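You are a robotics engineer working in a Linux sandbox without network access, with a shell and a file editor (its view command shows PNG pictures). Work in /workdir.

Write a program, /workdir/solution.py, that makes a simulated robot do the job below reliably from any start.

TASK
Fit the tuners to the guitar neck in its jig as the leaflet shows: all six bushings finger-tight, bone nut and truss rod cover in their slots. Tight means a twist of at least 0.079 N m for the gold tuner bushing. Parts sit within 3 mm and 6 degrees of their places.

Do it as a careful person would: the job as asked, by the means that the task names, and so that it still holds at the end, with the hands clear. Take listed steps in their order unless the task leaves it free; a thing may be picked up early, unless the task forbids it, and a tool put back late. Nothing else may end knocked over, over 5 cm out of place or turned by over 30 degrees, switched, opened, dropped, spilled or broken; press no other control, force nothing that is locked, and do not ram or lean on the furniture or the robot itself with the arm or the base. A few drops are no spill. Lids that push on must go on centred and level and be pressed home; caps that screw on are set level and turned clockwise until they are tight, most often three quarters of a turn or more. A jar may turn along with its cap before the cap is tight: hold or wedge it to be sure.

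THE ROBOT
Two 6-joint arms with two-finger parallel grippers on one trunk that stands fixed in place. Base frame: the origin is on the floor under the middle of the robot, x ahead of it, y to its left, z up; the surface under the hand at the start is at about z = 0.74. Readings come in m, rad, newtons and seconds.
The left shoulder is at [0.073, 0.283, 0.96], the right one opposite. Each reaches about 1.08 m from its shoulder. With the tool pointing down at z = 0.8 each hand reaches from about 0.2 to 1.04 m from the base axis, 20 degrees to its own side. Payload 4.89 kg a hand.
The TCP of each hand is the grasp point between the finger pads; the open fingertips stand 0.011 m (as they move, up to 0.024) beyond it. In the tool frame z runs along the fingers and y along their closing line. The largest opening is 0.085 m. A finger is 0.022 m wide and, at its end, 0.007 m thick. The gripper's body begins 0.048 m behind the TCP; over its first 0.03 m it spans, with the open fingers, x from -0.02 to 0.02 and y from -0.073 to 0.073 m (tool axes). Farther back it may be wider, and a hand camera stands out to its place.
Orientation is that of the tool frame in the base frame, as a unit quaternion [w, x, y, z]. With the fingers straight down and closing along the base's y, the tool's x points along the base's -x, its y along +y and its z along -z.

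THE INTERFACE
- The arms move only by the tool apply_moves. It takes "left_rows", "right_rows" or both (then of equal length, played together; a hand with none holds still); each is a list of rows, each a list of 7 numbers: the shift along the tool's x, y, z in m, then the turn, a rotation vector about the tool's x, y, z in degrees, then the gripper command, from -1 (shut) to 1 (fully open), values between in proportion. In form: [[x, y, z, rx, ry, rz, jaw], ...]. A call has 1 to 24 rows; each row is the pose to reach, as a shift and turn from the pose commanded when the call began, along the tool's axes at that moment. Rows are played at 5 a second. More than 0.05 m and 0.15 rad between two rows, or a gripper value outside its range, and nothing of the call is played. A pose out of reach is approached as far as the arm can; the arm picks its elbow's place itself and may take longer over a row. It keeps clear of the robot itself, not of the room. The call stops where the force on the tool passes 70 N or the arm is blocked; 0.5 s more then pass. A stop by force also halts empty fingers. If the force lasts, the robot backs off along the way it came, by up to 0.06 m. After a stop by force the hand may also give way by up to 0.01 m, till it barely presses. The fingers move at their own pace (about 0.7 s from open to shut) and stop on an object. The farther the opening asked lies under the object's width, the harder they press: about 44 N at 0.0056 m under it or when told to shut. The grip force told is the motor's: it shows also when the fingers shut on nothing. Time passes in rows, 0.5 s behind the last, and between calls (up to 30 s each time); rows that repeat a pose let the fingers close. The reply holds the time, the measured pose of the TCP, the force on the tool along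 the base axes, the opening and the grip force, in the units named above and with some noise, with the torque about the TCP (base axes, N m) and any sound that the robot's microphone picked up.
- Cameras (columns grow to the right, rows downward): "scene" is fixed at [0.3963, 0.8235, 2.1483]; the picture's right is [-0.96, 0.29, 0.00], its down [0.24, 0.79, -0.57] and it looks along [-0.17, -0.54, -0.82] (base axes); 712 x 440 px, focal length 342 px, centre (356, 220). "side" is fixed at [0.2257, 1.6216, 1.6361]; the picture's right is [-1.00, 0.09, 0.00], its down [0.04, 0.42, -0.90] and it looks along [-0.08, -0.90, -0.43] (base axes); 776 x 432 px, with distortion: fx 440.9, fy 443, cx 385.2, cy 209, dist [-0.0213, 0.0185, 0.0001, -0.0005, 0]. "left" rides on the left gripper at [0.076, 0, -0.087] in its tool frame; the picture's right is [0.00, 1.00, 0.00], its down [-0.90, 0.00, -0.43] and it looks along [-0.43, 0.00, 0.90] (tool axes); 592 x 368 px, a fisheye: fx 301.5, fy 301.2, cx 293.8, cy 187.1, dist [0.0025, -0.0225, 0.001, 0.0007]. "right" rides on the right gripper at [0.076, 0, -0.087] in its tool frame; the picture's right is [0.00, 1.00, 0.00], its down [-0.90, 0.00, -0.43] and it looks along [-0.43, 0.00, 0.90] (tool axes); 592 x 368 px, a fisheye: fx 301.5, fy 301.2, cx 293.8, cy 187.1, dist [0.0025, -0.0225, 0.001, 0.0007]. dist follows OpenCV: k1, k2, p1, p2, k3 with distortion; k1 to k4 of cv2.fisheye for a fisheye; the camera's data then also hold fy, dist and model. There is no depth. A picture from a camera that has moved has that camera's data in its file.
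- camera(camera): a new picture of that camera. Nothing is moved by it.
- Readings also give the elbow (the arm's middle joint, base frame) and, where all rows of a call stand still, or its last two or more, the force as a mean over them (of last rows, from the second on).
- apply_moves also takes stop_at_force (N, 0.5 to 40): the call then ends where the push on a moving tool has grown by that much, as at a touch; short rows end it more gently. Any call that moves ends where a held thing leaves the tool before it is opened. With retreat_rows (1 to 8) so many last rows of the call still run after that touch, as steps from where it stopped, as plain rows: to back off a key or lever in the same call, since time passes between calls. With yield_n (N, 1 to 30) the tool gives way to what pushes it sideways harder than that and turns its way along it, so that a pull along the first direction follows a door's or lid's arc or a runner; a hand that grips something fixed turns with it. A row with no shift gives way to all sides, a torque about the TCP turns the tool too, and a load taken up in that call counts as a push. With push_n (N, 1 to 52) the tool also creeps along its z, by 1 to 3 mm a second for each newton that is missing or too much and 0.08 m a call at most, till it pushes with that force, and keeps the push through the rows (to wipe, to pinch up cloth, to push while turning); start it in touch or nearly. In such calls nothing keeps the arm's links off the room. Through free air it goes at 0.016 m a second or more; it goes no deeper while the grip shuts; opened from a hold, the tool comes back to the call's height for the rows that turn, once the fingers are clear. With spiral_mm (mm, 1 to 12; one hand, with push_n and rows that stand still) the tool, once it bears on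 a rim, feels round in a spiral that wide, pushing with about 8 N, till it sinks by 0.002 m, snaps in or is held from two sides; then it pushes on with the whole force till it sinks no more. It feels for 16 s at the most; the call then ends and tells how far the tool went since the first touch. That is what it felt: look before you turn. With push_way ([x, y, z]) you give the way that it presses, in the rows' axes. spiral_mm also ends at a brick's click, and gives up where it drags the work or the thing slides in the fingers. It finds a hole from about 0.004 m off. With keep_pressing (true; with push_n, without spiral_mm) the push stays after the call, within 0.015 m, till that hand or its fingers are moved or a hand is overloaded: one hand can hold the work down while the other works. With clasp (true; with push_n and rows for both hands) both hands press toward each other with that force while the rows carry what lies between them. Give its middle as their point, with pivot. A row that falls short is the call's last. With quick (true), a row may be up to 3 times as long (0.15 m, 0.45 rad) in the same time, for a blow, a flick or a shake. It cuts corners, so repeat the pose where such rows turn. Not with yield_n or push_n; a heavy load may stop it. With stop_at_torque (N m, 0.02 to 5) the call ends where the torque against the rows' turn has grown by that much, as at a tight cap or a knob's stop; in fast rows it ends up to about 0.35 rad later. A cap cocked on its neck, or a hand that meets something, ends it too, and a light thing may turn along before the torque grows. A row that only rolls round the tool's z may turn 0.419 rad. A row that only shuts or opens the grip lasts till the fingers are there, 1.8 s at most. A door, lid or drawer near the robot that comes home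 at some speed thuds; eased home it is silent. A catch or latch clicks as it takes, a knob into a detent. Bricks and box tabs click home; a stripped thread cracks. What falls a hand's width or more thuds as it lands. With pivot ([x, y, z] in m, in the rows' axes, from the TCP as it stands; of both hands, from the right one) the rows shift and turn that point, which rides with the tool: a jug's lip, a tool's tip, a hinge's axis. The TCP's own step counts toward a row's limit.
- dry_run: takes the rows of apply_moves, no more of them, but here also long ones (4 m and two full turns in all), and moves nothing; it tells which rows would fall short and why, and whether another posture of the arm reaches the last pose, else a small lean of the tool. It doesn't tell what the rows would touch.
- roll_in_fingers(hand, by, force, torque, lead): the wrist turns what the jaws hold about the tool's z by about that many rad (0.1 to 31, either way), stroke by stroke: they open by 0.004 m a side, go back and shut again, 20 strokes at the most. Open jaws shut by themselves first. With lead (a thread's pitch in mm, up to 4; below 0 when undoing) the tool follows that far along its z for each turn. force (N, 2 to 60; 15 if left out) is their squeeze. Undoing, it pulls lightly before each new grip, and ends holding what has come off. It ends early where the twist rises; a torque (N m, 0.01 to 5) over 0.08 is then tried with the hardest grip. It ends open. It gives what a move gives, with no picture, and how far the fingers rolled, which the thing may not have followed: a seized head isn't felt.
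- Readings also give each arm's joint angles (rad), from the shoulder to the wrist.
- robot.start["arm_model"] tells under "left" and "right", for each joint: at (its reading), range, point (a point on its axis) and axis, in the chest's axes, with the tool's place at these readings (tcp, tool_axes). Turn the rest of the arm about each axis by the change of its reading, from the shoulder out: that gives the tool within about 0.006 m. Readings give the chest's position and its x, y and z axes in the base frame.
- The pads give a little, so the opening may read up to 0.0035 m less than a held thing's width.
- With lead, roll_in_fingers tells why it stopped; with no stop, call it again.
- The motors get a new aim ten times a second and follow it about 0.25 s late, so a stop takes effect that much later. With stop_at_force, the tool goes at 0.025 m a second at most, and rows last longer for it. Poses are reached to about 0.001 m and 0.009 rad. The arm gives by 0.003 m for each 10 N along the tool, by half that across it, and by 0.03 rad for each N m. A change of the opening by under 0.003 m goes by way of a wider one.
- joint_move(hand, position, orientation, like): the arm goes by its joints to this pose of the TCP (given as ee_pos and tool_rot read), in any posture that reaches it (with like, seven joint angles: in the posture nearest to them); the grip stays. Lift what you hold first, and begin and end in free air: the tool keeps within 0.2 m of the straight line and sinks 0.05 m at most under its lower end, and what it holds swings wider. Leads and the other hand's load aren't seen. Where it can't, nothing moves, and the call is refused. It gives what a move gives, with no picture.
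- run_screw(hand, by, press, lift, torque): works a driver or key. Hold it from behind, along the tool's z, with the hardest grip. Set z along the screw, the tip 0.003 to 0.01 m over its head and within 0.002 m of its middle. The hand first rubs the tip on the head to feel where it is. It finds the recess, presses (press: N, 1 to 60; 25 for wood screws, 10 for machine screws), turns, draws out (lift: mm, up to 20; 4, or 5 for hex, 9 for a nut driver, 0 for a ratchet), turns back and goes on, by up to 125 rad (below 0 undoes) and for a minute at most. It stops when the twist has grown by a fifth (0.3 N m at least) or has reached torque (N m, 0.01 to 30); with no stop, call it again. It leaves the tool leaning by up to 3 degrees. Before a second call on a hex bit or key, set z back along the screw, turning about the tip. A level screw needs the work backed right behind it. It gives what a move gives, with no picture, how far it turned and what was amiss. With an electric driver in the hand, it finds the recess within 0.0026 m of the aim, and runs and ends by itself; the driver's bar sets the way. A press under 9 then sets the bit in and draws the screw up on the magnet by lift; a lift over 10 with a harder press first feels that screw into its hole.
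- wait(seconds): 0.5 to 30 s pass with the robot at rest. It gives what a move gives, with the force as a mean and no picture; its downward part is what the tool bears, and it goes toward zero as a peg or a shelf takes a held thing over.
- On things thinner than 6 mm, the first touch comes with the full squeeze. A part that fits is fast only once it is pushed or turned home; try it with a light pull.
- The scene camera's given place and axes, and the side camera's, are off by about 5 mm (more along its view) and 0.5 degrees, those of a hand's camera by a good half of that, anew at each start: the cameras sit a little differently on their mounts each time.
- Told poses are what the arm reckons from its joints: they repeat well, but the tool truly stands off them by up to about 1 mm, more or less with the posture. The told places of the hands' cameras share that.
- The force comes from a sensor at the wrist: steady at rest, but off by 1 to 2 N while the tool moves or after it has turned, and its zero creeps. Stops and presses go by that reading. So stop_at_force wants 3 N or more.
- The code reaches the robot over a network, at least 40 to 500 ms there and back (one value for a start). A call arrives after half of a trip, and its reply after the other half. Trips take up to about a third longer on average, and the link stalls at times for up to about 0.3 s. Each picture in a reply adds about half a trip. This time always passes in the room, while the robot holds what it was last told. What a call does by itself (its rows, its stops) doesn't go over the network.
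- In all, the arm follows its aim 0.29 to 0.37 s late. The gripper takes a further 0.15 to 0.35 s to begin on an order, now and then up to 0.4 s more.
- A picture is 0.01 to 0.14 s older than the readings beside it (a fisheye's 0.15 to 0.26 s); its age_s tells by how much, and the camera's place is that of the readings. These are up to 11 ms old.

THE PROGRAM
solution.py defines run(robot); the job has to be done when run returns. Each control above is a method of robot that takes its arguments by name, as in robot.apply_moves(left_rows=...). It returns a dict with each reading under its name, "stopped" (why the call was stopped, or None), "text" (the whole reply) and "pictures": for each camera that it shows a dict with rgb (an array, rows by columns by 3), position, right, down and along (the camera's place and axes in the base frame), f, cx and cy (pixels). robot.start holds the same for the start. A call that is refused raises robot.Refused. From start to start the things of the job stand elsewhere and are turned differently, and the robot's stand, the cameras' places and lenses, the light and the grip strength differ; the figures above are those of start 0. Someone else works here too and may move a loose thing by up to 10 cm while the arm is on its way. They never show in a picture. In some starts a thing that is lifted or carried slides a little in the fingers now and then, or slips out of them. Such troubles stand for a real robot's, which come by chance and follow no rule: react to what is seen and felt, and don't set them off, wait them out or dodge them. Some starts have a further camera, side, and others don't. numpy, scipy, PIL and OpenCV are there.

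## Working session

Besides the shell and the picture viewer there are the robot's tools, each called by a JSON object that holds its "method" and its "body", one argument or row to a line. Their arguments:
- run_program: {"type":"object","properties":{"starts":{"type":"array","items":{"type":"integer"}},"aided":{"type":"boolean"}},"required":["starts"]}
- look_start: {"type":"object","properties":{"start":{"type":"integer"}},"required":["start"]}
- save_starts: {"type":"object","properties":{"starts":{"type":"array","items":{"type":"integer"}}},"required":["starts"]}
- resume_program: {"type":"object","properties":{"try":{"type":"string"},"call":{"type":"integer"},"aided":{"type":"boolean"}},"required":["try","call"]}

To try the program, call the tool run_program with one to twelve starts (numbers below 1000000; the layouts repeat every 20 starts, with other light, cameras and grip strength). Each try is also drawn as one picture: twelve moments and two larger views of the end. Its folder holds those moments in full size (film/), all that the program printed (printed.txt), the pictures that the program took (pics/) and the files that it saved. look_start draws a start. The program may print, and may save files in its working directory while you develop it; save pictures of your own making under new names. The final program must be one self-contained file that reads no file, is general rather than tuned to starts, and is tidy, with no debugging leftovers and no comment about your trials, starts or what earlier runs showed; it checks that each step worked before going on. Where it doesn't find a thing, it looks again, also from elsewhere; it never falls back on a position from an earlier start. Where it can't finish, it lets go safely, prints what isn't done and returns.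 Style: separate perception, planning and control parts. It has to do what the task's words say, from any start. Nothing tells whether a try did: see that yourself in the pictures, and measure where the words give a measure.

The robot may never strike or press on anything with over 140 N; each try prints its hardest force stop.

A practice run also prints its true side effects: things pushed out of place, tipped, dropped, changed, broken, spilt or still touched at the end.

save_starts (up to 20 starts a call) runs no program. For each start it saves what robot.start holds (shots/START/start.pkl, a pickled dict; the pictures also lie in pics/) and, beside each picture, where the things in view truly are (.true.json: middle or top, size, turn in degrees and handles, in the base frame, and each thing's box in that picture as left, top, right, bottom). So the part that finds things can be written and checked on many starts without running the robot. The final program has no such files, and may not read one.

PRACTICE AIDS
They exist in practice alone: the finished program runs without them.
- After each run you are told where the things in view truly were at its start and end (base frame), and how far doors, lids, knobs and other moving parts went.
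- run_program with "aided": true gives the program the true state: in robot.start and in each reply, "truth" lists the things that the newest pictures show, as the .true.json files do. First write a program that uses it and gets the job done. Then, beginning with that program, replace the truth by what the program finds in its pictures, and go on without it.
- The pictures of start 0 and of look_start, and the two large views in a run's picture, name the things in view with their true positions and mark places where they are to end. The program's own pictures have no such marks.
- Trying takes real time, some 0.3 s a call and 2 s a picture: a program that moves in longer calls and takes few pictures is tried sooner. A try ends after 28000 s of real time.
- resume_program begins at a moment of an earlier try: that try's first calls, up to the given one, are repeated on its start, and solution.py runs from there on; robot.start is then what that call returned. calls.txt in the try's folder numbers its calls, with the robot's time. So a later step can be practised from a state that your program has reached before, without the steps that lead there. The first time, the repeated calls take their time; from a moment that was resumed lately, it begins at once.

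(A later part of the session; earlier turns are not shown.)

```bash
cd /workdir && cat src/a_geometry.py src/b_shapes.py src/c_view.py
```

```text
"""Fits six tuners, the neck, six bushings, the bone nut and the truss rod cover, in the leaflet's order.

Parts of this file: geometry, the shapes of the things, perception, planning, control, and the job itself.
Lengths are in metres unless a name or a comment says otherwise.
"""
import functools
import itertools

import cv2
import numpy as np
from scipy.optimize import least_squares
from scipy.spatial import ConvexHull
from scipy.spatial.transform import Rotation

# ======================================================================================================================
# Geometry
# ======================================================================================================================

MM = 0.001
X, Y, Z = np.eye(3)
DOWN = np.diag([-1.0, 1.0, -1.0])  # the tool with its fingers down and its camera toward the robot


def unit(v):
    v = np.asarray(v, float)
    return v / (np.linalg.norm(v, axis=-1, keepdims=True) + 1e-12)


def spin(vector):
    """The rotation matrix of a rotation vector."""
    return cv2.Rodrigues(np.asarray(vector, float))[0]


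def turn(axis, degrees):
    return spin(unit(axis) * np.radians(degrees))


def spin_of(matrix):
    return Rotation.from_matrix(matrix).as_rotvec()


def angle_between(a, b):
    return float(np.degrees(np.arctan2(np.linalg.norm(np.cross(a, b)), np.dot(a, b))))


def swing(a, b):
    """The smallest rotation that takes direction a to direction b."""
    axis = np.cross(a, b)
    return turn(axis if np.linalg.norm(axis) > 1e-9 else X, angle_between(a, b))


def mm(*values):
    return np.array(values, float) * MM


class Pose:
    """A place and an orientation. a @ b chains poses; a(points) takes points out of the frame a."""

    def __init__(self, p=(0, 0, 0), R=np.eye(3)):
        self.p, self.R = np.array(p, float), np.array(R, float)

    def __matmul__(self, other):
        return Pose(self(other.p), self.R @ other.R)

    def __call__(self, points):
        return np.asarray(points, float) @ self.R.T + self.p

    def local(self, points):
        return (np.asarray(points, float) - self.p) @ self.R

    def inverse(self):
        return Pose(-self.p @ self.R, self.R.T)

    def shifted(self, vector):
        return Pose(self.p + vector, self.R)

    def turned(self, matrix, about=None):
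        about = self.p if about is None else about
        return Pose(about + matrix @ (self.p - about), matrix @ self.R)

    def gap(self, other):
        """How far another pose is, in metres and in degrees."""
        return np.linalg.norm(other.p - self.p), np.degrees(np.linalg.norm(spin_of(self.R.T @ other.R)))

    @property
    def yaw(self):
        level = swing(self.R[:, 2], Z) @ self.R
        return float(np.degrees(np.arctan2(level[1, 0], level[0, 0])))

    @property
    def tilt(self):
        return angle_between(self.R[:, 2], Z)


def upright(p, yaw=0.0):
    return Pose(p, turn(Z, yaw))


# ======================================================================================================================
# The shapes of the things (their measures in mm)
# ======================================================================================================================

TABLE = 0.74
WIDEST = 0.085


def oval(width, length=None, centre=(0, 0), count=24, fullness=2.0):
    angles = np.arange(count) * 2 * np.pi / count
    ring = np.column_stack([np.cos(angles), np.sin(angles)])
    ring /= np.linalg.norm(ring, ord=fullness, axis=1, keepdims=True)
    return ring * (width / 2, (length or width) / 2) + centre


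def oblong(width, length, radius=0.0, centre=(0, 0)):
    corners = []
    for quarter, signs in enumerate([(1, 1), (-1, 1), (-1, -1), (1, -1)]):
        for angle in np.radians(90 * quarter + np.linspace(0, 90, 5 if radius else 1)):
            corners.append(np.multiply(signs, [width / 2 - radius, length / 2 - radius])
                           + radius * np.array([np.cos(angle), np.sin(angle)]))
    return np.array(corners) + centre


def at_height(outline, height):
    return np.column_stack([outline, np.full(len(outline), height)])


def prism(outline, low, high):
    return np.vstack([at_height(outline, low), at_height(outline, high)])


def box(xs, ys, zs):
    return np.array(list(itertools.product(xs, ys, zs)), float)


class Solid:
    """A convex body, given by its corners."""

    def __init__(self, corners):
        self.hull = ConvexHull(np.asarray(corners) * MM)
        self.corners = self.hull.points[self.hull.vertices]
        self.planes = np.unique(self.hull.equations.round(7), axis=0)

    def distance(self, points):
        """Below zero inside; outside it is the distance or somewhat less."""
        return (points @ self.planes[:, :3].T + self.planes[:, 3]).max(-1)

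    def crossed(self, points, rays):
        """Which of the rays from these points pass through the body."""
        height = points @ self.planes[:, :3].T + self.planes[:, 3] + 0.1 * MM
        slope = rays @ self.planes[:, :3].T
        reach = -height / np.where(np.abs(slope) < 1e-9, 1e-9, slope)
        enter = np.where(slope < -1e-9, reach, 0).max(1)
        return np.where(slope > -1e-9, reach, np.inf).min(1) > enter

    def edges(self):
        """The ends of each edge and the normals of the two faces that meet in it."""
        hull = self.hull
        for face, neighbours in enumerate(hull.neighbors):
            for corner, other in enumerate(neighbours):
                first, second = hull.equations[[face, other], :3]
                if other > face and first @ second < 0.9999:
                    yield *hull.points[np.delete(hull.simplices[face], corner)], first, second


class Shape:
    """Convex bodies, with points spread along the edges that a camera may see."""

    def __init__(self, name, bodies, rims=(), spacing=1.5):
        self.name, self.solids = name, [Solid(corners) for corners in bodies]
        self.corners = np.vstack([solid.corners for solid in self.solids])
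        self.middle = (self.corners.min(0) + self.corners.max(0)) / 2
        self.radius = np.linalg.norm(self.corners - self.middle, axis=1).max()
        edges = [(*edge, index) for index, solid in enumerate(self.solids) for edge in solid.edges()]
        for rim, facing in rims:
            edges += [(a * MM, b * MM, facing, facing, -1) for a, b in zip(rim, np.roll(rim, -1, 0))]
        rows = []
        for a, b, first, second, index in edges:
            count = max(1, round(np.linalg.norm(b - a) / (spacing * MM)))
            rows += [(a + (b - a) * (k + 0.5) / count, (b - a) / count, first, second, index) for k in range(count)]
        self.points, self.steps, self.first, self.second, self.owner = (np.array(column) for column in zip(*rows))
        self.sharp = (np.sum(self.first * self.second, 1) < 0.6) | (self.owner < 0)

    def visible(self, eye):
        """The indices of the edge points seen from a place in the shape's frame, and which of them are outline."""
        rays = eye - self.points
        first, second = np.sum(self.first * rays, 1) > 0, np.sum(self.second * rays, 1) > 0
        chosen = np.flatnonzero((first != second) | (first & self.sharp))
        for index, solid in enumerate(self.solids):
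            hidden = solid.crossed(self.points[chosen], unit(rays[chosen])) & (self.owner[chosen] != index)
            chosen = chosen[~hidden]
        return chosen, (first != second)[chosen]

    def distance(self, points):
        return np.min([solid.distance(points) for solid in self.solids], axis=0)


HOLES = np.array([(along, across, 0) for along in (-38, 0, 38) for across in (-21, 21)]) * MM

# A tuner stands on its body, with its post up along z and its button toward -y.
TUNER = Shape("tuner", [
    np.vstack([prism(oblong(20, 22, 3.5), 0, 2), at_height(oblong(19.3, 21.3, 3.3), 12)]),
    prism(oval(9), 12, 19),
    np.vstack([prism(oval(6), 19, 38.5), at_height(oval(4), 40)]),
    prism(oval(4, count=12, centre=(0, 8)), 10.5, 22) @ np.array([[1, 0, 0], [0, 0, 1], [0, -1, 0]]),
    np.vstack([prism(oval(20.6, 16.2, (0, -29.5), fullness=2.25), 7, 9),
               prism(oval(18.4, 14, (0, -29.5), fullness=2.25), 5, 11)])])

# A bushing stands on its sleeve, with its hexagon up and two of the flats across y.
BUSHING = Shape("bushing", [prism(oval(9), 0, 3), prism(oval(15), 3, 4.2), prism(oval(13.6, count=6), 4.2, 11)],
                [(at_height(oval(7), 11), Z), (at_height(oval(7), 0), -Z)], spacing=1.0)

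# The nut is long along y, and its bevel looks toward -x.
NUT = Shape("nut", [prism(oblong(6, 43), 0, 9)])

# The cover stands on its tab and is long along x.
COVER = Shape("cover", [prism(oblong(17, 7), 0, 6),
                        np.vstack([prism(oval(38, 24, count=36, fullness=2.2), 6, 8.5),
                                   prism(oval(35, 21, count=36, fullness=2.2), 6, 10)])])

# The block's frame is the middle of its top, with x along the jig and away from the cradle.
BLOCK = Shape("block", [prism(oblong(124, 76), -21, 0)],
              [(at_height(oblong(21.3, 23.3, 3, hole[:2] / MM), 0), Z) for hole in HOLES], spacing=2.5)


def fingertip(opening):
    """How far the fingertips stand beyond the TCP."""
    return (24.4 - 13.8 * ((opening / MM - 8) / 77) ** 2) * MM


def hand_bodies(opening):
    """The hand as convex bodies in the tool's frame, in mm: the fingers and the palm, and what lies behind them."""
    inner, tip = opening / MM / 2, fingertip(opening) / MM
    front = [box((-20, 20), (-45, 45), (-80, -52))]
    for side in (-1, 1):
        link = np.vstack([box((-18, 18), (inner + 6, inner + 33), (tip - 44,)),
                          box((-20, 20), (12, 64 + inner / 4), (-52, -75))])
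        pad = box((-11, 11), (inner, inner + 7), (tip - 38, tip))
        backing = box((-11, 11), (inner + 7, inner + 14), (tip - 46, tip - 6))
        front += [body * (1, side, 1) for body in (pad, backing, link)]
    return front, [prism(oval(80, count=12), -200, -95), box((-56, -20), (-15, 15), (-120, -83)),
                   box((20, 98), (-18, 18), (-115, -83))]


# ======================================================================================================================
# Perception
# ======================================================================================================================

class Camera:
    """Where a hand's camera sits on its tool, and the colour that the bench's mat has in its pictures."""

    def __init__(self, picture, tool):
        axes = Rotation.from_matrix(np.column_stack([picture[key] for key in ("right", "down", "along")]))
        self.mount = tool.inverse() @ Pose(picture["position"], axes.as_matrix())
        self.mat = np.ones(3)


class View:
    """One picture of a hand's camera, with the pose of the tool when it was taken."""

    def __init__(self, picture, tool, opening, camera):
        self.rgb, self.tool, self.opening, self.camera = picture["rgb"], tool, opening, camera
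        self.focal = np.array([picture["f"], picture["fy"]])
        self.centre = np.array([picture["cx"], picture["cy"]])
        self.dist = np.array(picture["dist"])

    @property
    def pose(self):
        return self.tool @ self.camera.mount

    def bend(self, angle):
        k, square = self.dist, angle * angle
        return 1 + square * (k[0] + square * (k[1] + square * (k[2] + square * k[3])))

    def project(self, points):
        q = self.pose.local(points)
        radius = np.hypot(q[..., 0], q[..., 1]) + 1e-12
        angle = np.minimum(np.arctan2(radius, q[..., 2]), 1.5)
        return q[..., :2] * (angle * self.bend(angle) / radius)[..., None] * self.focal + self.centre

    def rays(self, pixels):
        flat = (np.asarray(pixels, float) - self.centre) / self.focal
        radius = np.linalg.norm(flat, axis=-1) + 1e-12
        angle = radius
        for _ in range(6):
            angle = radius / self.bend(angle)
        side = flat * (np.sin(angle) / radius)[..., None]
        return np.concatenate([side, np.cos(angle)[..., None]], -1) @ self.pose.R.T

    def hit(self, pixels, height):
        """Where the rays of pixels meet a level plane."""
        rays, eye = self.rays(pixels), self.pose.p
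        return eye + rays * ((height - eye[2]) / np.minimum(rays[..., 2], -1e-3))[..., None]

    def paint(self, bodies):
        """The pixels that convex bodies cover."""
        mask = np.zeros(self.rgb.shape[:2], np.uint8)
        for corners in bodies:
            cv2.fillConvexPoly(mask, cv2.convexHull(np.round(self.project(corners) * 8).astype(np.int32)), 1, shift=3)
        return mask

    def free(self):
        """1 for the pixels that show the room, 0 for the hand's own fingers and the picture's border."""
        mask = self.paint(self.tool(body * MM) for body in hand_bodies(self.opening)[0])
        rows, columns = np.indices(mask.shape)
        mask[np.hypot(columns - self.centre[0], rows - self.centre[1]) > 1.0 * self.focal[0]] = 1
        mask[:2], mask[-2:] = 1, 1
        return 1 - mask

    def slopes(self):
        """The picture's relative change along its columns and its rows, for each of three mixes of colours."""
        smooth = cv2.GaussianBlur(self.rgb.astype(np.float32), (0, 0), 0.8)
        level = cv2.GaussianBlur(smooth, (0, 0), 3.0) + 14
        mixes = np.array([[0.33, 0.34, 0.33], [1.1, -1.1, 0], [0.4, 0.4, -0.8]], np.float32).T
        return [(cv2.Sobel(smooth, -1, *way, scale=1 / 8) / level) @ mixes for way in ((1, 0), (0, 1))]

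    def contrast(self, pixels, normals):
        """How sharply the picture changes at pixels across the given normals, less its change along the edge."""
        columns, rows = (sample(slope, pixels) for slope in self.slopes)
        across = np.linalg.norm(columns * normals[..., :1] + rows * normals[..., 1:], axis=-1)
        along = np.linalg.norm(columns * normals[..., 1:] - rows * normals[..., :1], axis=-1)
        return np.maximum(across - along, 0)


def sample(image, pixels, method=cv2.INTER_LINEAR):
    """An image's values at pixels that lie between its own."""
    grid = np.asarray(pixels, np.float32)
    values = cv2.remap(image, grid if grid.ndim == 3 else grid.reshape(-1, 1, 2), None, method)
    return values.reshape(*grid.shape[:-1], *image.shape[2:])


class Flat:
    """A view redrawn as a map of a plane: its columns run along the frame's x and its rows along its y."""

    def __init__(self, view, frame, size, pitch):
        self.frame, self.pitch = frame, pitch
        self.half = np.round(np.array(size) / pitch / 2).astype(int)
        rows, columns = np.indices(2 * self.half[::-1] + 1)
        pixels = view.project(self.point(np.dstack([columns, rows])))
        self.free = sample(view.free, pixels, cv2.INTER_NEAREST) > 0
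        self.rgb = sample(view.rgb, pixels, cv2.INTER_CUBIC).astype(np.float32) / view.camera.mat.astype(np.float32)

    def point(self, cells):
        flat = (np.asarray(cells) - self.half) * self.pitch
        return self.frame(np.concatenate([flat, np.zeros_like(flat[..., :1])], -1))

    def cell(self, points):
        return self.frame.local(points)[..., :2] / self.pitch + self.half


def tints(rgb):
    """How red and how blue colours are beside their green, as logarithms."""
    red, green, blue = np.moveaxis(np.log(np.maximum(rgb, 0) + 4.0), -1, 0)
    return red - green, blue - green
```

```bash
cd /workdir && cat src/d1_fit.py src/d2_bench.py src/d3_parts.py
```

```text
# ---- Fitting a shape to the edges in pictures

def trace(view, shape, pose):
    """The edge points of a shape that a view shows: their places, pixels, normals, and lengths in pixels."""
    chosen, outline = shape.visible(pose.local(view.pose.p))
    points, steps = pose(shape.points[chosen]), shape.steps[chosen] @ pose.R.T
    pixels, ahead = view.project(np.stack([points, points + steps]))
    lengths = np.linalg.norm(ahead - pixels, axis=1) * np.where(outline, 1.0, 0.7)
    normals = unit((ahead - pixels) @ [[0, 1], [-1, 0]])
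    shown = sample(view.free, pixels, cv2.INTER_NEAREST) > 0
    return points[shown], pixels[shown], normals[shown], lengths[shown]


def belief(contrast):
    """From 0 to 1: how sure an edge of that contrast is."""
    return contrast ** 2 / (contrast ** 2 + 0.03 ** 2)


def agreement(view, shape, pose):
    """The mean belief in a shape's edges in a view, and their whole length in pixels."""
    _, pixels, normals, lengths = trace(view, shape, pose)
    if len(pixels) < 8:
        return 0.0, 0.0
    offsets = np.linspace(-2, 2, 17)
    contrast = view.contrast(pixels + offsets[:, None, None] * normals, normals[None])
    beliefs = belief(contrast.max(0)) * np.exp(-(offsets[contrast.argmax(0)] / 0.9) ** 2 / 2)
    return float(np.average(beliefs, weights=lengths)), float(lengths.sum())


def evidence(views, shape, pose):
    """Grows with each edge of the shape that the views show, and falls with each that they do not."""
    return sum((mean - 0.2) * length for mean, length in (agreement(view, shape, pose) for view in views))


def refine(views, shape, pose, reaches=(3, 2, 1.5, 1.5), give=(5, 5, 5, 15, 15, 15), axes=np.eye(3), about=None):
    """Draws a pose onto the edges near it. give: its leeway along and about the given axes, in mm and degrees."""
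    scale = np.concatenate([np.array(give[:3]) * MM, np.radians(give[3:])])
    about = shape.middle if about is None else about
    moved = np.zeros(6)
    for reach in reaches:
        offsets = np.linspace(-reach, reach, 13)
        slopes, misses, weights = [], [], []
        for view in views:
            points, pixels, normals, lengths = trace(view, shape, pose)
            if len(points) < 8:
                continue
            contrast = view.contrast(pixels + offsets[:, None, None] * normals, normals[None])
            pull = (contrast * np.exp(-(offsets / reach) ** 2 / 2)[:, None]) ** 4 + 1e-16
            nudged = view.project(points + 0.1 * MM * axes.T[:, None])
            shifts = np.sum((nudged - pixels) * normals, -1).T / (0.1 * MM)
            slopes.append(np.hstack([shifts, np.cross((points - pose(about)) @ axes, shifts)]) * scale)
            misses.append(offsets @ pull / pull.sum(0))
            weights.append(lengths * belief(contrast.max(0)) / 3)
        if not slopes:
            break
        slopes, misses, weights = np.vstack(slopes), np.concatenate(misses), np.concatenate(weights)
        step, trust = np.zeros(6), weights
        for _ in range(3):
            step = np.linalg.solve(slopes.T * trust @ slopes + np.eye(6), slopes.T * trust @ misses - moved)
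            trust = weights / (1 + ((misses - slopes @ step) / (0.4 * reach)) ** 2)
        moved += step
        pose = pose.turned(spin(axes @ (step * scale)[3:]), pose(about)).shifted(axes @ (step * scale)[:3])
    return pose


def search(view, shape, turns, place, radius, keep=6):
    """Slides the shape, in each of the given turns, over the picture round a place; returns its best poses."""
    centre, eye = view.project(place), view.pose.p
    scale = view.focal[0] / np.linalg.norm(place - eye)
    stride = 2 if shape.radius * scale > 25 else 1
    span = int(radius * scale / stride) + 1
    half = span * stride + int(shape.radius * scale * 1.5) + 4
    patch = np.dstack(np.indices((2 * half + 1,) * 2)[::-1]) - half + centre
    angles = np.arange(8) * np.pi / 8
    maps = np.array([cv2.GaussianBlur(belief(view.contrast(patch, np.array([np.cos(a), np.sin(a)], np.float32))),
                                      (0, 0), 0.7 * stride) for a in angles])
    maps = np.where(sample(view.free, patch, cv2.INTER_NEAREST), maps - 0.2, 0).astype(np.float32)
    windows = np.lib.stride_tricks.sliding_window_view(maps, (2 * span * stride + 1,) * 2, axis=(1, 2))
    found = []
    for matrix in turns:
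        pose = Pose(place - matrix @ shape.middle, matrix)
        _, pixels, normals, lengths = trace(view, shape, pose)
        if len(pixels) < 8:
            continue
        picks = np.searchsorted(np.cumsum(lengths), (np.arange(70) + 0.5) / 70 * lengths.sum())
        columns, rows = np.clip(np.round(pixels[picks] - centre).astype(int) + half - span * stride,
                                0, windows.shape[1] - 1).T
        bins = np.round(np.arctan2(normals[picks, 1], normals[picks, 0]) / np.pi * 8).astype(int) % 8
        scores = windows[bins, rows, columns, ::stride, ::stride].mean(0) * lengths.sum()
        row, column = np.unravel_index(scores.argmax(), scores.shape)
        spot = view.hit(centre + (np.array([column, row]) - span) * stride, place[2])
        found.append((scores.max(), pose.shifted(spot - place)))
    best = []
    for _, pose in sorted(found, key=lambda entry: -entry[0]):
        if len(best) < keep and not any(alike(shape, pose, other, 3 * MM, 17) for other in best):
            best.append(pose)
    return best


def alike(shape, first, second, distance, degrees):
    return (np.linalg.norm(first(shape.middle) - second(shape.middle)) < distance
            and first.gap(second)[1] < degrees)


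# ---- The large things on the bench

def largest_patch(views, frame, size, test):
    """The places on a plane of the largest patch whose tints pass a test in most of the views that show it."""
    flats = [Flat(view, frame, size, 2 * MM) for view in views]
    votes = sum(flat.free * np.where(test(*tints(flat.rgb)), 1.0, -0.9) for flat in flats)
    mask = cv2.morphologyEx((votes > 0).astype(np.uint8), cv2.MORPH_OPEN, np.ones((5, 5), np.uint8))
    count, labels, stats, _ = cv2.connectedComponentsWithStats(mask)
    if count < 2:
        return np.zeros((0, 3))
    return flats[0].point(np.argwhere(labels == 1 + stats[1:, cv2.CC_STAT_AREA].argmax())[:, ::-1])


def rectangle(points):
    """The pose of the smallest level rectangle round points, with its x along the longer sides, and its measures."""
    centre, sides, yaw = cv2.minAreaRect((points[:, :2] / MM).astype(np.float32))
    return upright([*mm(*centre), points[0, 2]], yaw + 90 * (sides[0] < sides[1])), mm(max(sides), min(sides))


def ring_map(flat):
    """High where the map shows the bright ring of a tuner hole."""
    half = int(8.5 * MM / flat.pitch)
    radius = np.hypot(*np.mgrid[-half:half + 1, -half:half + 1]) * flat.pitch / MM
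    bands = [np.exp(-0.5 * ((radius - middle) / 0.45) ** 2) for middle in (5.7, 7.1, 4.2)]
    kernel = sum(share * band / band.sum() for share, band in zip((1, -0.75, -0.25), bands))
    return cv2.filter2D(np.log(flat.rgb[..., :2].sum(2) + 20), -1, kernel.astype(np.float32)) * flat.free


def find_headstock(views, around, size, turns):
    """Searches the views for the six rings, in a level area round a pose. Returns the headstock's pose or None."""
    flats = [Flat(view, around, size, 0.7 * MM) for view in views]
    rings = sum(cv2.dilate(np.clip(ring_map(flat), 0, 0.25), np.ones((4, 4), np.uint8)) for flat in flats)
    rings = (rings / np.maximum(sum(flat.free * 1.0 for flat in flats), 1)).astype(np.float32)
    best = (0.0, None)
    for degrees in turns:
        shifts = np.round(HOLES @ turn(Z, degrees).T / flats[0].pitch).astype(int)
        score = np.sort([np.roll(rings, (-y, -x), (0, 1)) for x, y, _ in shifts], axis=0)[:4].mean(0)
        if score.max() > best[0]:
            cell = np.unravel_index(score.argmax(), score.shape)[::-1]
            best = (score.max(), Pose(flats[0].point(cell), around.R @ turn(Z, degrees)))
    DBG.append(best[0])
    return best[1] if best[0] > 0.03 else None


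def ring_pixels(view, neck, reach):
    """For each hole's ring that a view shows within reach of its expected place: its number and its pixel."""
    flat = Flat(view, neck, (0.096 + 2 * reach, 0.062 + 2 * reach), 0.25 * MM)
    rings, span, found = ring_map(flat), int(reach / flat.pitch), []
    for number, (column, row) in enumerate(np.round(flat.cell(neck(HOLES))).astype(int)):
        window = rings[row - span:row + span + 1, column - span:column + span + 1]
        down, right = np.unravel_index(window.argmax(), window.shape)
        row, column = row - span + down, column - span + right
        if window.max() > 0.1 and max(abs(down - span), abs(right - span)) < span:
            near = rings[row - 1:row + 2, column - 1:column + 2]
            fine = [(line[2] - line[0]) / (2 * (2 * line[1] - line[0] - line[2]) + 1e-9) for line in (near[1], near[:, 1])]
            found.append((number, view.project(flat.point(np.add([column, row], fine)))))
    return found


def fit_headstock(views, neck, give=(9, 9, 9, 0, 0, 9), camera=None):
    """The neck's pose from its six rings; with a camera, that camera's place on its tool as well.

    give is the leeway along and about the neck's axes, in mm and degrees. Returns None if the rings do not agree.
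    """
    scale = np.concatenate([mm(*give[:3]), np.radians(give[3:]), mm(3, 3, 8), np.radians([0.5, 0.5, 0.5])])
    mount, values = camera.mount if camera else None, np.zeros(12 if camera else 6)

    def apply(values):
        change = values * scale[:len(values)]
        if camera:
            camera.mount = mount @ Pose(change[6:9], spin(change[9:]))
        return neck @ Pose(change[:3], spin(change[3:6]))

    def misses(values):
        holes = apply(values)(HOLES)
        return np.concatenate([view.project(holes[number]) - pixel for view, number, pixel in seen] + [0.3 * values])

    for reach in mm(9, 4, 2):
        seen = [(view, *ring) for view in views for ring in ring_pixels(view, apply(values), reach)]
        if len(seen) < (15 if camera else 4):
            break
        values = least_squares(misses, values, loss="soft_l1", f_scale=0.4).x
    else:
        DBG.append((len(seen),np.median(np.abs(misses(values)[:2 * len(seen)]))))
        if np.median(np.abs(misses(values)[:2 * len(seen)])) < 0.5:
            return apply(values)
    apply(0 * values)
    return None
DBG=[]


# ---- The loose parts

def resting_turns(shape):
    """The orientations in which a part may come to rest, coarsely spaced."""
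    def round_z(leans, step, span=360):
        return [turn(Z, yaw) @ lean for lean in leans for yaw in np.arange(0, span, step)]

    if shape is TUNER:
        leans = [turn(X, 0), turn(X, 20), turn(X, -20), turn(Y, 20), turn(Y, -20), turn(Y, 90), turn(Y, -90), turn(X, -90)]
        return round_z(leans, 10)
    if shape is BUSHING:
        leans = [turn(Y, tilt) @ turn(Z, roll) for tilt in (47, 90, 102) for roll in (0, 30)]
        return round_z([turn(Y, 0), turn(Y, 180)], 10, 60) + round_z(leans, 15)
    if shape is COVER:
        return round_z([turn(X, 0), turn(X, 180)], 10, 180) + round_z([turn(X, 35)], 10)
    return round_z([turn(X, 0), turn(Y, 90)], 6, 180)


def deepen(views, shape, pose, span=12 * MM):
    """Slides a pose along the first view's line of sight to where the last view agrees with it best."""
    ray = unit(pose(shape.middle) - views[0].pose.p)
    _, pixels, normals, lengths = trace(views[-1], shape, pose)
    if len(pixels) < 8:
        return pose
    depths = np.linspace(-span, span, 33)
    shifts = views[-1].project(pose(shape.middle) + depths[:, None] * ray) - views[-1].project(pose(shape.middle))
    scores = belief(views[-1].contrast(pixels + shifts[:, None], normals[None])) @ lengths
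    return pose.shifted(ray * depths[scores.argmax()])


def blobs(image, flat, radius):
    """The round bright spots of a map, as (strength, place), strongest first."""
    width = radius / flat.pitch
    free = flat.free.astype(np.float32)
    cover = cv2.GaussianBlur(free, (0, 0), width)
    smooth = cv2.GaussianBlur(image * free, (0, 0), width) / (cover + 1e-6)
    xx, xy, yy = (cv2.Sobel(smooth, -1, dx, 2 - dx, scale=width ** 2 / 4) for dx in (2, 1, 0))
    strength = -(xx + yy) / 2 - 0.7 * np.hypot((xx - yy) / 2, xy)
    peaks = (strength == cv2.dilate(strength, np.ones((13, 13), np.uint8))) & (cover > 0.9) & (strength > 0.01)
    return sorted(((strength[row, column], flat.point((column, row))) for row, column in np.argwhere(peaks)),
                  key=lambda spot: -spot[0])
```

```bash
cd /workdir && cat src/e_arm.py src/g_hand.py dev/rec.py dev/d1.py dev/data.py /tmp/t2.py
```

```text
class Arm:
    """What one arm can reach, from the model that the robot tells of it."""

    def __init__(self, start, side):
        model = start["arm_model"][side]
        chest = Pose(start["chest position"], np.array(start["chest axes"]).T)
        joints = [i for i, (low, high) in enumerate(model["range"]) if high > low]
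        base, shoulder, elbow, wrist, _, hand = chest(np.array(model["point"])[joints])
        axes = np.array(model["axis"])[joints] @ chest.R.T
        across, tcp = axes[1], chest(model["tcp"])
        pivot = chest(model["point"][joints[4]])
        centre = pivot + axes[4] * np.dot(hand - pivot, axes[4])

        def in_plane(v):
            return np.linalg.norm(v - across * np.dot(v, across))

        self.base = np.array([*base[:2], shoulder[2]])
        self.offset = np.dot(centre - base, across)
        self.tool_length = np.linalg.norm(tcp - centre)
        self.wrist_length = in_plane(centre - wrist)
        self.span = in_plane(elbow - shoulder) + in_plane(wrist - elbow)
        self.roll_limit = np.degrees(model["range"][joints[5]][1])

    def posture(self, tool):
        """The share of its span that the arm uses, its last joint's angle, and the places of its wrist's housings."""
        along = tool.R[:, 2]
        centre = tool.p - self.tool_length * along
        out = centre - self.base
        heading = np.arctan2(out[1], out[0]) - np.arcsin(np.clip(self.offset / np.hypot(*out[:2]), -1, 1))
        across = np.array([-np.sin(heading), np.cos(heading), 0.0])
        link = unit(np.cross(along, across))
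        wrist = centre - self.wrist_length * link
        stretch = np.linalg.norm(wrist - self.base - self.offset * across) / self.span
        roll = np.degrees(np.arctan2(np.dot(link, tool.R[:, 1]), -np.dot(link, tool.R[:, 0])))
        return stretch, roll, np.array([centre, wrist, wrist - self.offset * across])

    def reaches(self, tool, spare_roll=8.0):
        stretch, roll, housings = self.posture(tool)
        return (0.25 < stretch < 0.985 and abs(roll) < self.roll_limit - spare_roll
                and housings[:, 2].min() > TABLE + 0.105)

    def path(self, start, goal, step, step_degrees):
        """Poses along a straight line; the tool rolls the way round that its last joint allows."""
        lean = spin_of(swing(Z, start.R.T @ goal.R[:, 2]))
        rest = spin(lean).T @ start.R.T @ goal.R
        roll = np.degrees(np.arctan2(rest[1, 0], rest[0, 0]))
        roll += 360 * np.round((self.posture(goal)[1] - self.posture(start)[1] - roll) / 360)
        count = max(np.linalg.norm(goal.p - start.p) / step,
                    np.hypot(roll, np.degrees(np.linalg.norm(lean))) / step_degrees * 1.1)
        count = max(1, int(np.ceil(count)))
        return [Pose(start.p + (goal.p - start.p) * t, start.R @ spin(lean * t) @ turn(Z, roll * t))
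                for t in np.arange(1, count + 1) / count]


class Hand:
    """Moves one arm and its gripper, and takes pictures with its camera."""

    def __init__(self, robot, side, readings):
        self.robot, self.side, self.readings = robot, side, readings
        self.arm = Arm(robot.start, side)
        self.camera = Camera(robot.start["pictures"][side], self.pose)
        self.width = WIDEST if self.read("finger_force") < 5 else 0.0

    def read(self, name):
        return self.readings[f"{self.side}_{name}"]

    @property
    def pose(self):
        w, x, y, z = self.read("tool_rot")
        return Pose(self.read("ee_pos"), Rotation.from_quat([x, y, z, w]).as_matrix())

    def call(self, control, **arguments):
        reply = getattr(self.robot, control)(**arguments)
        self.readings.update(reply)
        return reply

    def play(self, poses, **options):
        """Plays poses as rows, in as many calls as they need. Returns why it was stopped, or None."""
        poses = list(poses)
        while poses:
            back, rows = self.pose.inverse(), []
            while poses and len(rows) < 24:
                step = back @ poses[0]
                twist = np.degrees(spin_of(step.R))
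                if rows and np.linalg.norm(twist) > 170:
                    break
                rows.append([*step.p.tolist(), *twist.tolist(), float(2 * self.width / WIDEST - 1)])
                poses.pop(0)
            stopped = self.call("apply_moves", **{f"{self.side}_rows": rows}, **options)["stopped"]
            if stopped:
                return stopped
        return None

    def go(self, *goals, step=0.04, step_degrees=7.5, rest=1):
        """Moves in straight lines through the goals."""
        poses, start = [], self.pose
        for goal in goals:
            poses += self.arm.path(start, goal, step, step_degrees) + [goal] * (goal is not goals[-1])
            start = goal
        return self.play(poses + [start] * rest, quick=bool(step > 0.045 or step_degrees > 8))

    def travel(self, goal, height, rest=2):
        """Goes up to a height that is free, across, and down to the goal."""
        here = self.pose
        top = max(height, min(here.p[2], goal.p[2]))
        stops = [pose.shifted(Z * (top - pose.p[2])) for pose in (here, goal) if pose.p[2] < top - 0.005]
        return self.go(*stops, goal, step=0.06, step_degrees=16, rest=rest)

    def look(self):
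        picture = self.robot.camera(camera=self.side)["pictures"][self.side]
        return View(picture, self.pose, self.read("opening"), self.camera)

import pickle, time as _time
class Rec:
    """development only: records what each picture was taken with"""
    def __init__(s,robot):
        s._r=robot; s.start=robot.start; s.Refused=robot.Refused; s.last=dict(robot.start); s.log=[]; s.tag=''; s.truth=robot.start.get('truth'); s.n=0
    def __getattr__(s,name):
        f=getattr(s._r,name)
        def g(**kw):
            r=f(**kw); s.n+=1
            if name=='camera':
                d={k:v for k,v in s.last.items() if k not in('pictures','arm_model','text','truth')}
                d.update(side=kw['camera'],tag=s.tag,truth=r.get('truth'),call=s.n,pic={k:v for k,v in r['pictures'][kw['camera']].items() if k!='rgb'})
                s.truth=r.get('truth'); s.log.append(d); pickle.dump(s.log,open('log.pkl','wb'))
            elif name!='dry_run':
                s.last=r
                if 'out of reach' in r['text'] or 'short' in r['text']: print('REACH',s.n,[l for l in r['text'].split('\n') if 'reach' in l or 'short' in l])
            return r
        return g

TABLE=0.74; WIDEST=0.085
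def tool_for(hand,target,dist,R,off=25.5):
    d=R@np.array([-np.sin(np.radians(off)),0,np.cos(np.radians(off))])
    return Pose(np.array(target)-d*dist-R@hand.camera.mount.p,R)
def run(robot):
    robot=Rec(robot); rd=dict(robot.start); L,Rr=Hand(robot,'left',rd),Hand(robot,'right',rd)
    T={}
    def note():
        for t in robot.truth or []: T[(t['name'],tuple(np.round(t['centre'],2)))]=t
    def shot(h,tag):
        robot.tag=tag; h.look(); note()
    note()
    park={'left':Pose([0.42,0.55,1.0],DOWN),'right':Pose([0.42,-0.55,1.0],DOWN)}
    def calib(h):
        n=[t for t in T.values() if 'maple' in t['name']][0]; a=np.radians(n['yaw']+180)
        c=np.array([*(np.array(n['centre'][:2])+0.25*np.array([np.cos(a),np.sin(a)])),0.778])
        for R,off,dist in ((turn(Z,-90)@DOWN,15,0.16),(turn(X,22)@DOWN,20,0.17),(turn(Y,28)@DOWN,25,0.17),(turn(Y,-15)@DOWN,20,0.17),(turn(Z,90)@DOWN,15,0.16)):
            g=tool_for(h,c,dist,R,off)
            if not h.arm.reaches(g): print('no reach calib',h.side,h.arm.posture(g)[:2]); continue
            h.travel(g,0.84); shot(h,'calib')
    def blockviews(h):
        j=[t for t in T.values() if 'jig' in t['name']]
        nut=[t for t in T.values() if 'nut' in t['name']][0]
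        c=np.array(j[0]['centre'])+[0,0.256,0.005] if j else np.array([nut['centre'][0]+0.186,nut['centre'][1]-0.229,0.773])
        for R,off,dist in ((DOWN,10,0.16),(turn(Z,-90 if h.side=='left' else 90)@DOWN,10,0.16)):
            g=tool_for(h,c,dist,R,off)
            if not h.arm.reaches(g): print('no reach block',h.side,h.arm.posture(g)[:2]); continue
            h.travel(g,0.84); shot(h,'block')
    L.travel(park['left'],0.95)
    nut=[t for t in T.values() if 'nut' in t['name']][0]; tx,ty=nut['centre'][0]+0.136,nut['centre'][1]-0.036
    for x in (tx-0.15,tx-0.01,tx+0.13):
        g=Pose([x,ty-0.25,0.98],DOWN)
        while not Rr.arm.reaches(g): g=g.shifted(mm(-10,-5,0))
        Rr.travel(g,0.95); shot(Rr,'survey')
    blockviews(Rr); calib(Rr); Rr.travel(park['right'],0.95)
    for x in (tx-0.15,tx-0.01,tx+0.13):
        g=Pose([x,ty+0.06,0.98],DOWN)
        while not L.arm.reaches(g): g=g.shifted(mm(-10,5,0))
        L.travel(g,0.95); shot(L,'survey')
    blockviews(L); calib(L)
    parts=[t for t in T.values() if t['name']=='tuner' or any(k in t['name'] for k in('bushing','nut','cover'))]
    print(len(parts))
    while parts:
        t=min(parts,key=lambda t:np.linalg.norm(np.array(t['centre'])-L.pose.p)); parts.remove(t); c=np.array(t['centre'])
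        h=L
        def first(cands):
            for g in cands:
                if h.arm.reaches(g): return g
        def top(yaw,tilt=0):
            R=turn(Y,-tilt)@turn(Z,yaw)@DOWN; return tool_for(h,c,0.92-c[2],R,8)
        g=first([top(y,tl) for tl in(0,15) for y in (0,-45,45,-90,90)])
        if g is None: print('no reach',t); continue
        h.travel(g,0.84); shot(h,'top %s %.3f %.3f'%(t['name'].split()[-1],*c[:2]))
        if t['name']=='tuner' and t['tilt']<45: ys=[t['yaw']-90,t['yaw']+90]
        elif 'bushing' in t['name']: ys=[t['yaw']+60*k for k in range(6)]
        else: ys=[t['yaw'],t['yaw']+180]
        ys=sorted([(y+180)%360-180 for y in ys],key=abs)
        def pre(yaw,tilt):
            R=turn(Y,-tilt)@turn(Z,yaw)@DOWN; return Pose(c-R[:,2]*0.08,R)
        g=first([pre(y,tl) for tl in(0,15) for y in ys])
        if g is None: print('no reach pre',t); continue
        h.width=0.04; h.travel(g,0.82); shot(h,'pre %s %.3f %.3f'%(t['name'].split()[-1],*c[:2])); h.width=0.085
    print('time',rd['time'])
import pickle,glob,sys,os,re,time
sys.path.insert(0,'/workdir')
def load_src():
    g={}
    src=''.join(open(f).read() for f in sorted(glob.glob('/workdir/src/*.py')))
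    open('/tmp/all_src.py','w').write(src)
    exec(compile(src,'/tmp/all_src.py','exec'),g); return g
globals().update(load_src())
np.set_printoptions(precision=3,suppress=True,linewidth=220)
def rpose(d,h):
    q=d[h+'_tool_rot']; return Pose(d[h+'_ee_pos'],Rotation.from_quat([*q[1:],q[0]]).as_matrix())
class Run:
    def __init__(s,folder):
        s.folder=folder; s.log=pickle.load(open(folder+'/log.pkl','rb')); s.start=int(folder.split('start')[-1])
        files=sorted([f for f in glob.glob(folder+'/pics/*.png') if not os.path.basename(f).startswith('000_')],key=lambda f:int(os.path.basename(f).split('_')[0]))
        files=files[-len(s.log):] if len(files)>len(s.log) else files
        s.cams={}; s.views=[]
        for d,f in zip(s.log,files):
            h=d['side']; pic=dict(d['pic'],rgb=cv2.imread(f)[:,:,::-1].copy()); t=rpose(d,h)
            if h not in s.cams: s.cams[h]=Camera(pic,t)
            v=View(pic,t,d[h+'_opening'],s.cams[h]); v.tag=d['tag']; v.side=h; v.truth=d['truth']; v.file=f; v.d=d; s.views.append(v)
        c=folder+'/cal.pkl'
        if os.path.exists(c):
            for h,(p,R) in pickle.load(open(c,'rb')).items():
                if h in s.cams: s.cams[h].mount=Pose(p,R)
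    def get(s,tag,side=None): return [v for v in s.views if v.tag.startswith(tag) and side in(None,v.side)]
    def things(s,views=None):
        T={}
        for v in views or s.get('survey')+s.get('block')+s.get('calib'):
            for t in v.truth or []: T[(t['name'],tuple(t['centre']))]=t
        return list(T.values())
    def thing(s,key):
        r=[t for t in s.things(s.views) if key in t['name']]; return r[0] if r else None
SETS=sorted(glob.glob('/workdir/runs/00[789]_start*'),key=lambda f:int(f.split('start')[-1]))
def montage(ims,cols,out='/workdir/tmp/a.png',scale=1):
    ims=[cv2.resize(i,None,fx=scale,fy=scale,interpolation=cv2.INTER_CUBIC) if scale!=1 else i for i in ims]
    ims=[np.dstack([i]*3) if i.ndim==2 else i for i in ims]
    H=max(i.shape[0] for i in ims)+2; W=max(i.shape[1] for i in ims)+2
    ims=[np.pad(np.clip(i,0,255).astype(np.uint8),((0,H-i.shape[0]),(0,W-i.shape[1]),(0,0))) for i in ims]
    while len(ims)%cols: ims.append(np.zeros_like(ims[0]))
    cv2.imwrite(out,np.vstack([np.hstack(ims[i:i+cols]) for i in range(0,len(ims),cols)])[:,:,::-1])
def label(im,text):
    im=np.ascontiguousarray(np.clip(im,0,255).astype(np.uint8)); cv2.putText(im,text,(2,11),0,0.4,(0,255,255),1); return im
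def crop(v,p,r=40):
    u=np.round(v.project(np.array(p))).astype(int); im=np.pad(v.rgb,((r,r),(r,r),(0,0))); u=np.clip(u,0,[591,367])
    return im[u[1]:u[1]+2*r,u[0]:u[0]+2*r]
def overlay(v,shape,pose,r=None,scale=3,text='',extra=()):
    c=v.project(pose(shape.middle)); r=r or int(shape.radius*v.focal[0]/np.linalg.norm(pose.p-v.pose.p)*1.25)+3
    u=np.clip(np.round(c).astype(int),0,[591,367]); im=np.pad(v.rgb,((r,r),(r,r),(0,0)))[u[1]:u[1]+2*r,u[0]:u[0]+2*r]
    im=cv2.resize(im,None,fx=scale,fy=scale,interpolation=cv2.INTER_CUBIC); im=np.ascontiguousarray((255*(im/255.)**0.8).astype(np.uint8))
    for (sh,po),col in zip([(shape,pose),*extra],[(0,255,255),(255,0,255),(0,255,0)]*9):
        _,px,_,_=trace(v,sh,po)
        for q in (px-u+r+0.5)*scale-0.5:
            x,y=np.round(q).astype(int)
            if 0<=x<im.shape[1] and 0<=y<im.shape[0]: im[y,x]=col
    return label(im,text)
SH={'tuner':TUNER,'bushing':BUSHING,'nut':NUT,'cover':COVER}
def pairs(r):
    for a,b in zip(r.views,r.views[1:]):
        if a.tag.startswith('top') and b.tag.startswith('pre'):
            _,k,x,y=a.tag.split(); c=np.array([float(x),float(y)])
            ts=[t for t in b.truth if t['name'].endswith(k) and np.linalg.norm(t['centre'][:2]-c)<0.004]
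            if ts: yield k,ts[0],a,b
def yawerr(k,pose,t):
    if k=='tuner': return (pose.yaw-t['yaw']+180)%360-180
    p=60 if k=='bushing' else 180
    return (pose.yaw-t['yaw']+p/2)%p-p/2
exec(open('/workdir/dev/data.py').read())
kind=sys.argv[1]; rng=np.random.default_rng(0); ims=[]; rows=[]; t0=time.time()
for f in SETS[int(sys.argv[2])::int(sys.argv[3])]:
    r=Run(f)
    for k,t,a,b in pairs(r):
        if k!=kind: continue
        sh=SH[k]; place=np.array(t['centre'])+rng.normal(0,0.003,3)
        hs=search(a,sh,resting_turns(sh),place,15*MM,8)
        hs=[refine([a],sh,h,(3,2),(5,5,2,8,8,15)) for h in hs]
        hs=[refine([a,b],sh,deepen([a,b],sh,h)) for h in hs]
        ev=[evidence([a,b],sh,h) for h in hs]; p=hs[int(np.argmax(ev))]
        e=(p(sh.middle)-t['centre'])*1000; ye=yawerr(k,p,t); ag=[agreement(v,sh,p)[0] for v in(a,b)]
        other=max([x for x,h in zip(ev,hs) if abs(h.tilt-p.tilt)>25]+[0])
        bad=np.linalg.norm(e)>2.5 or abs(p.tilt-t['tilt'])>5 or (t['tilt']<30 and abs(ye)>5)
        rows.append([*e,ye if t['tilt']<30 else 0,p.tilt-t['tilt'],*ag,max(ev),other,bad])
        if bad or len(rows)<3:
            txt=f"{r.start} t{t['tilt']} {p.tilt:.0f} y{ye:.0f}"; print(txt,e,np.round(ag,2),np.round(ev))
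            ims+=[overlay(v,sh,p,scale=5 if k=='bushing' else 2,r=24 if k=='bushing' else 60,text=txt) for v in(a,b)]
rows=np.array(rows); g=rows[rows[:,-1]==0]; print(len(rows),'bad',rows[:,-1].sum(),'time',(time.time()-t0)/len(rows)); print(g.mean(0),g.std(0),g.min(0),g.max(0),sep='\n')
montage(ims[:48],8)
```

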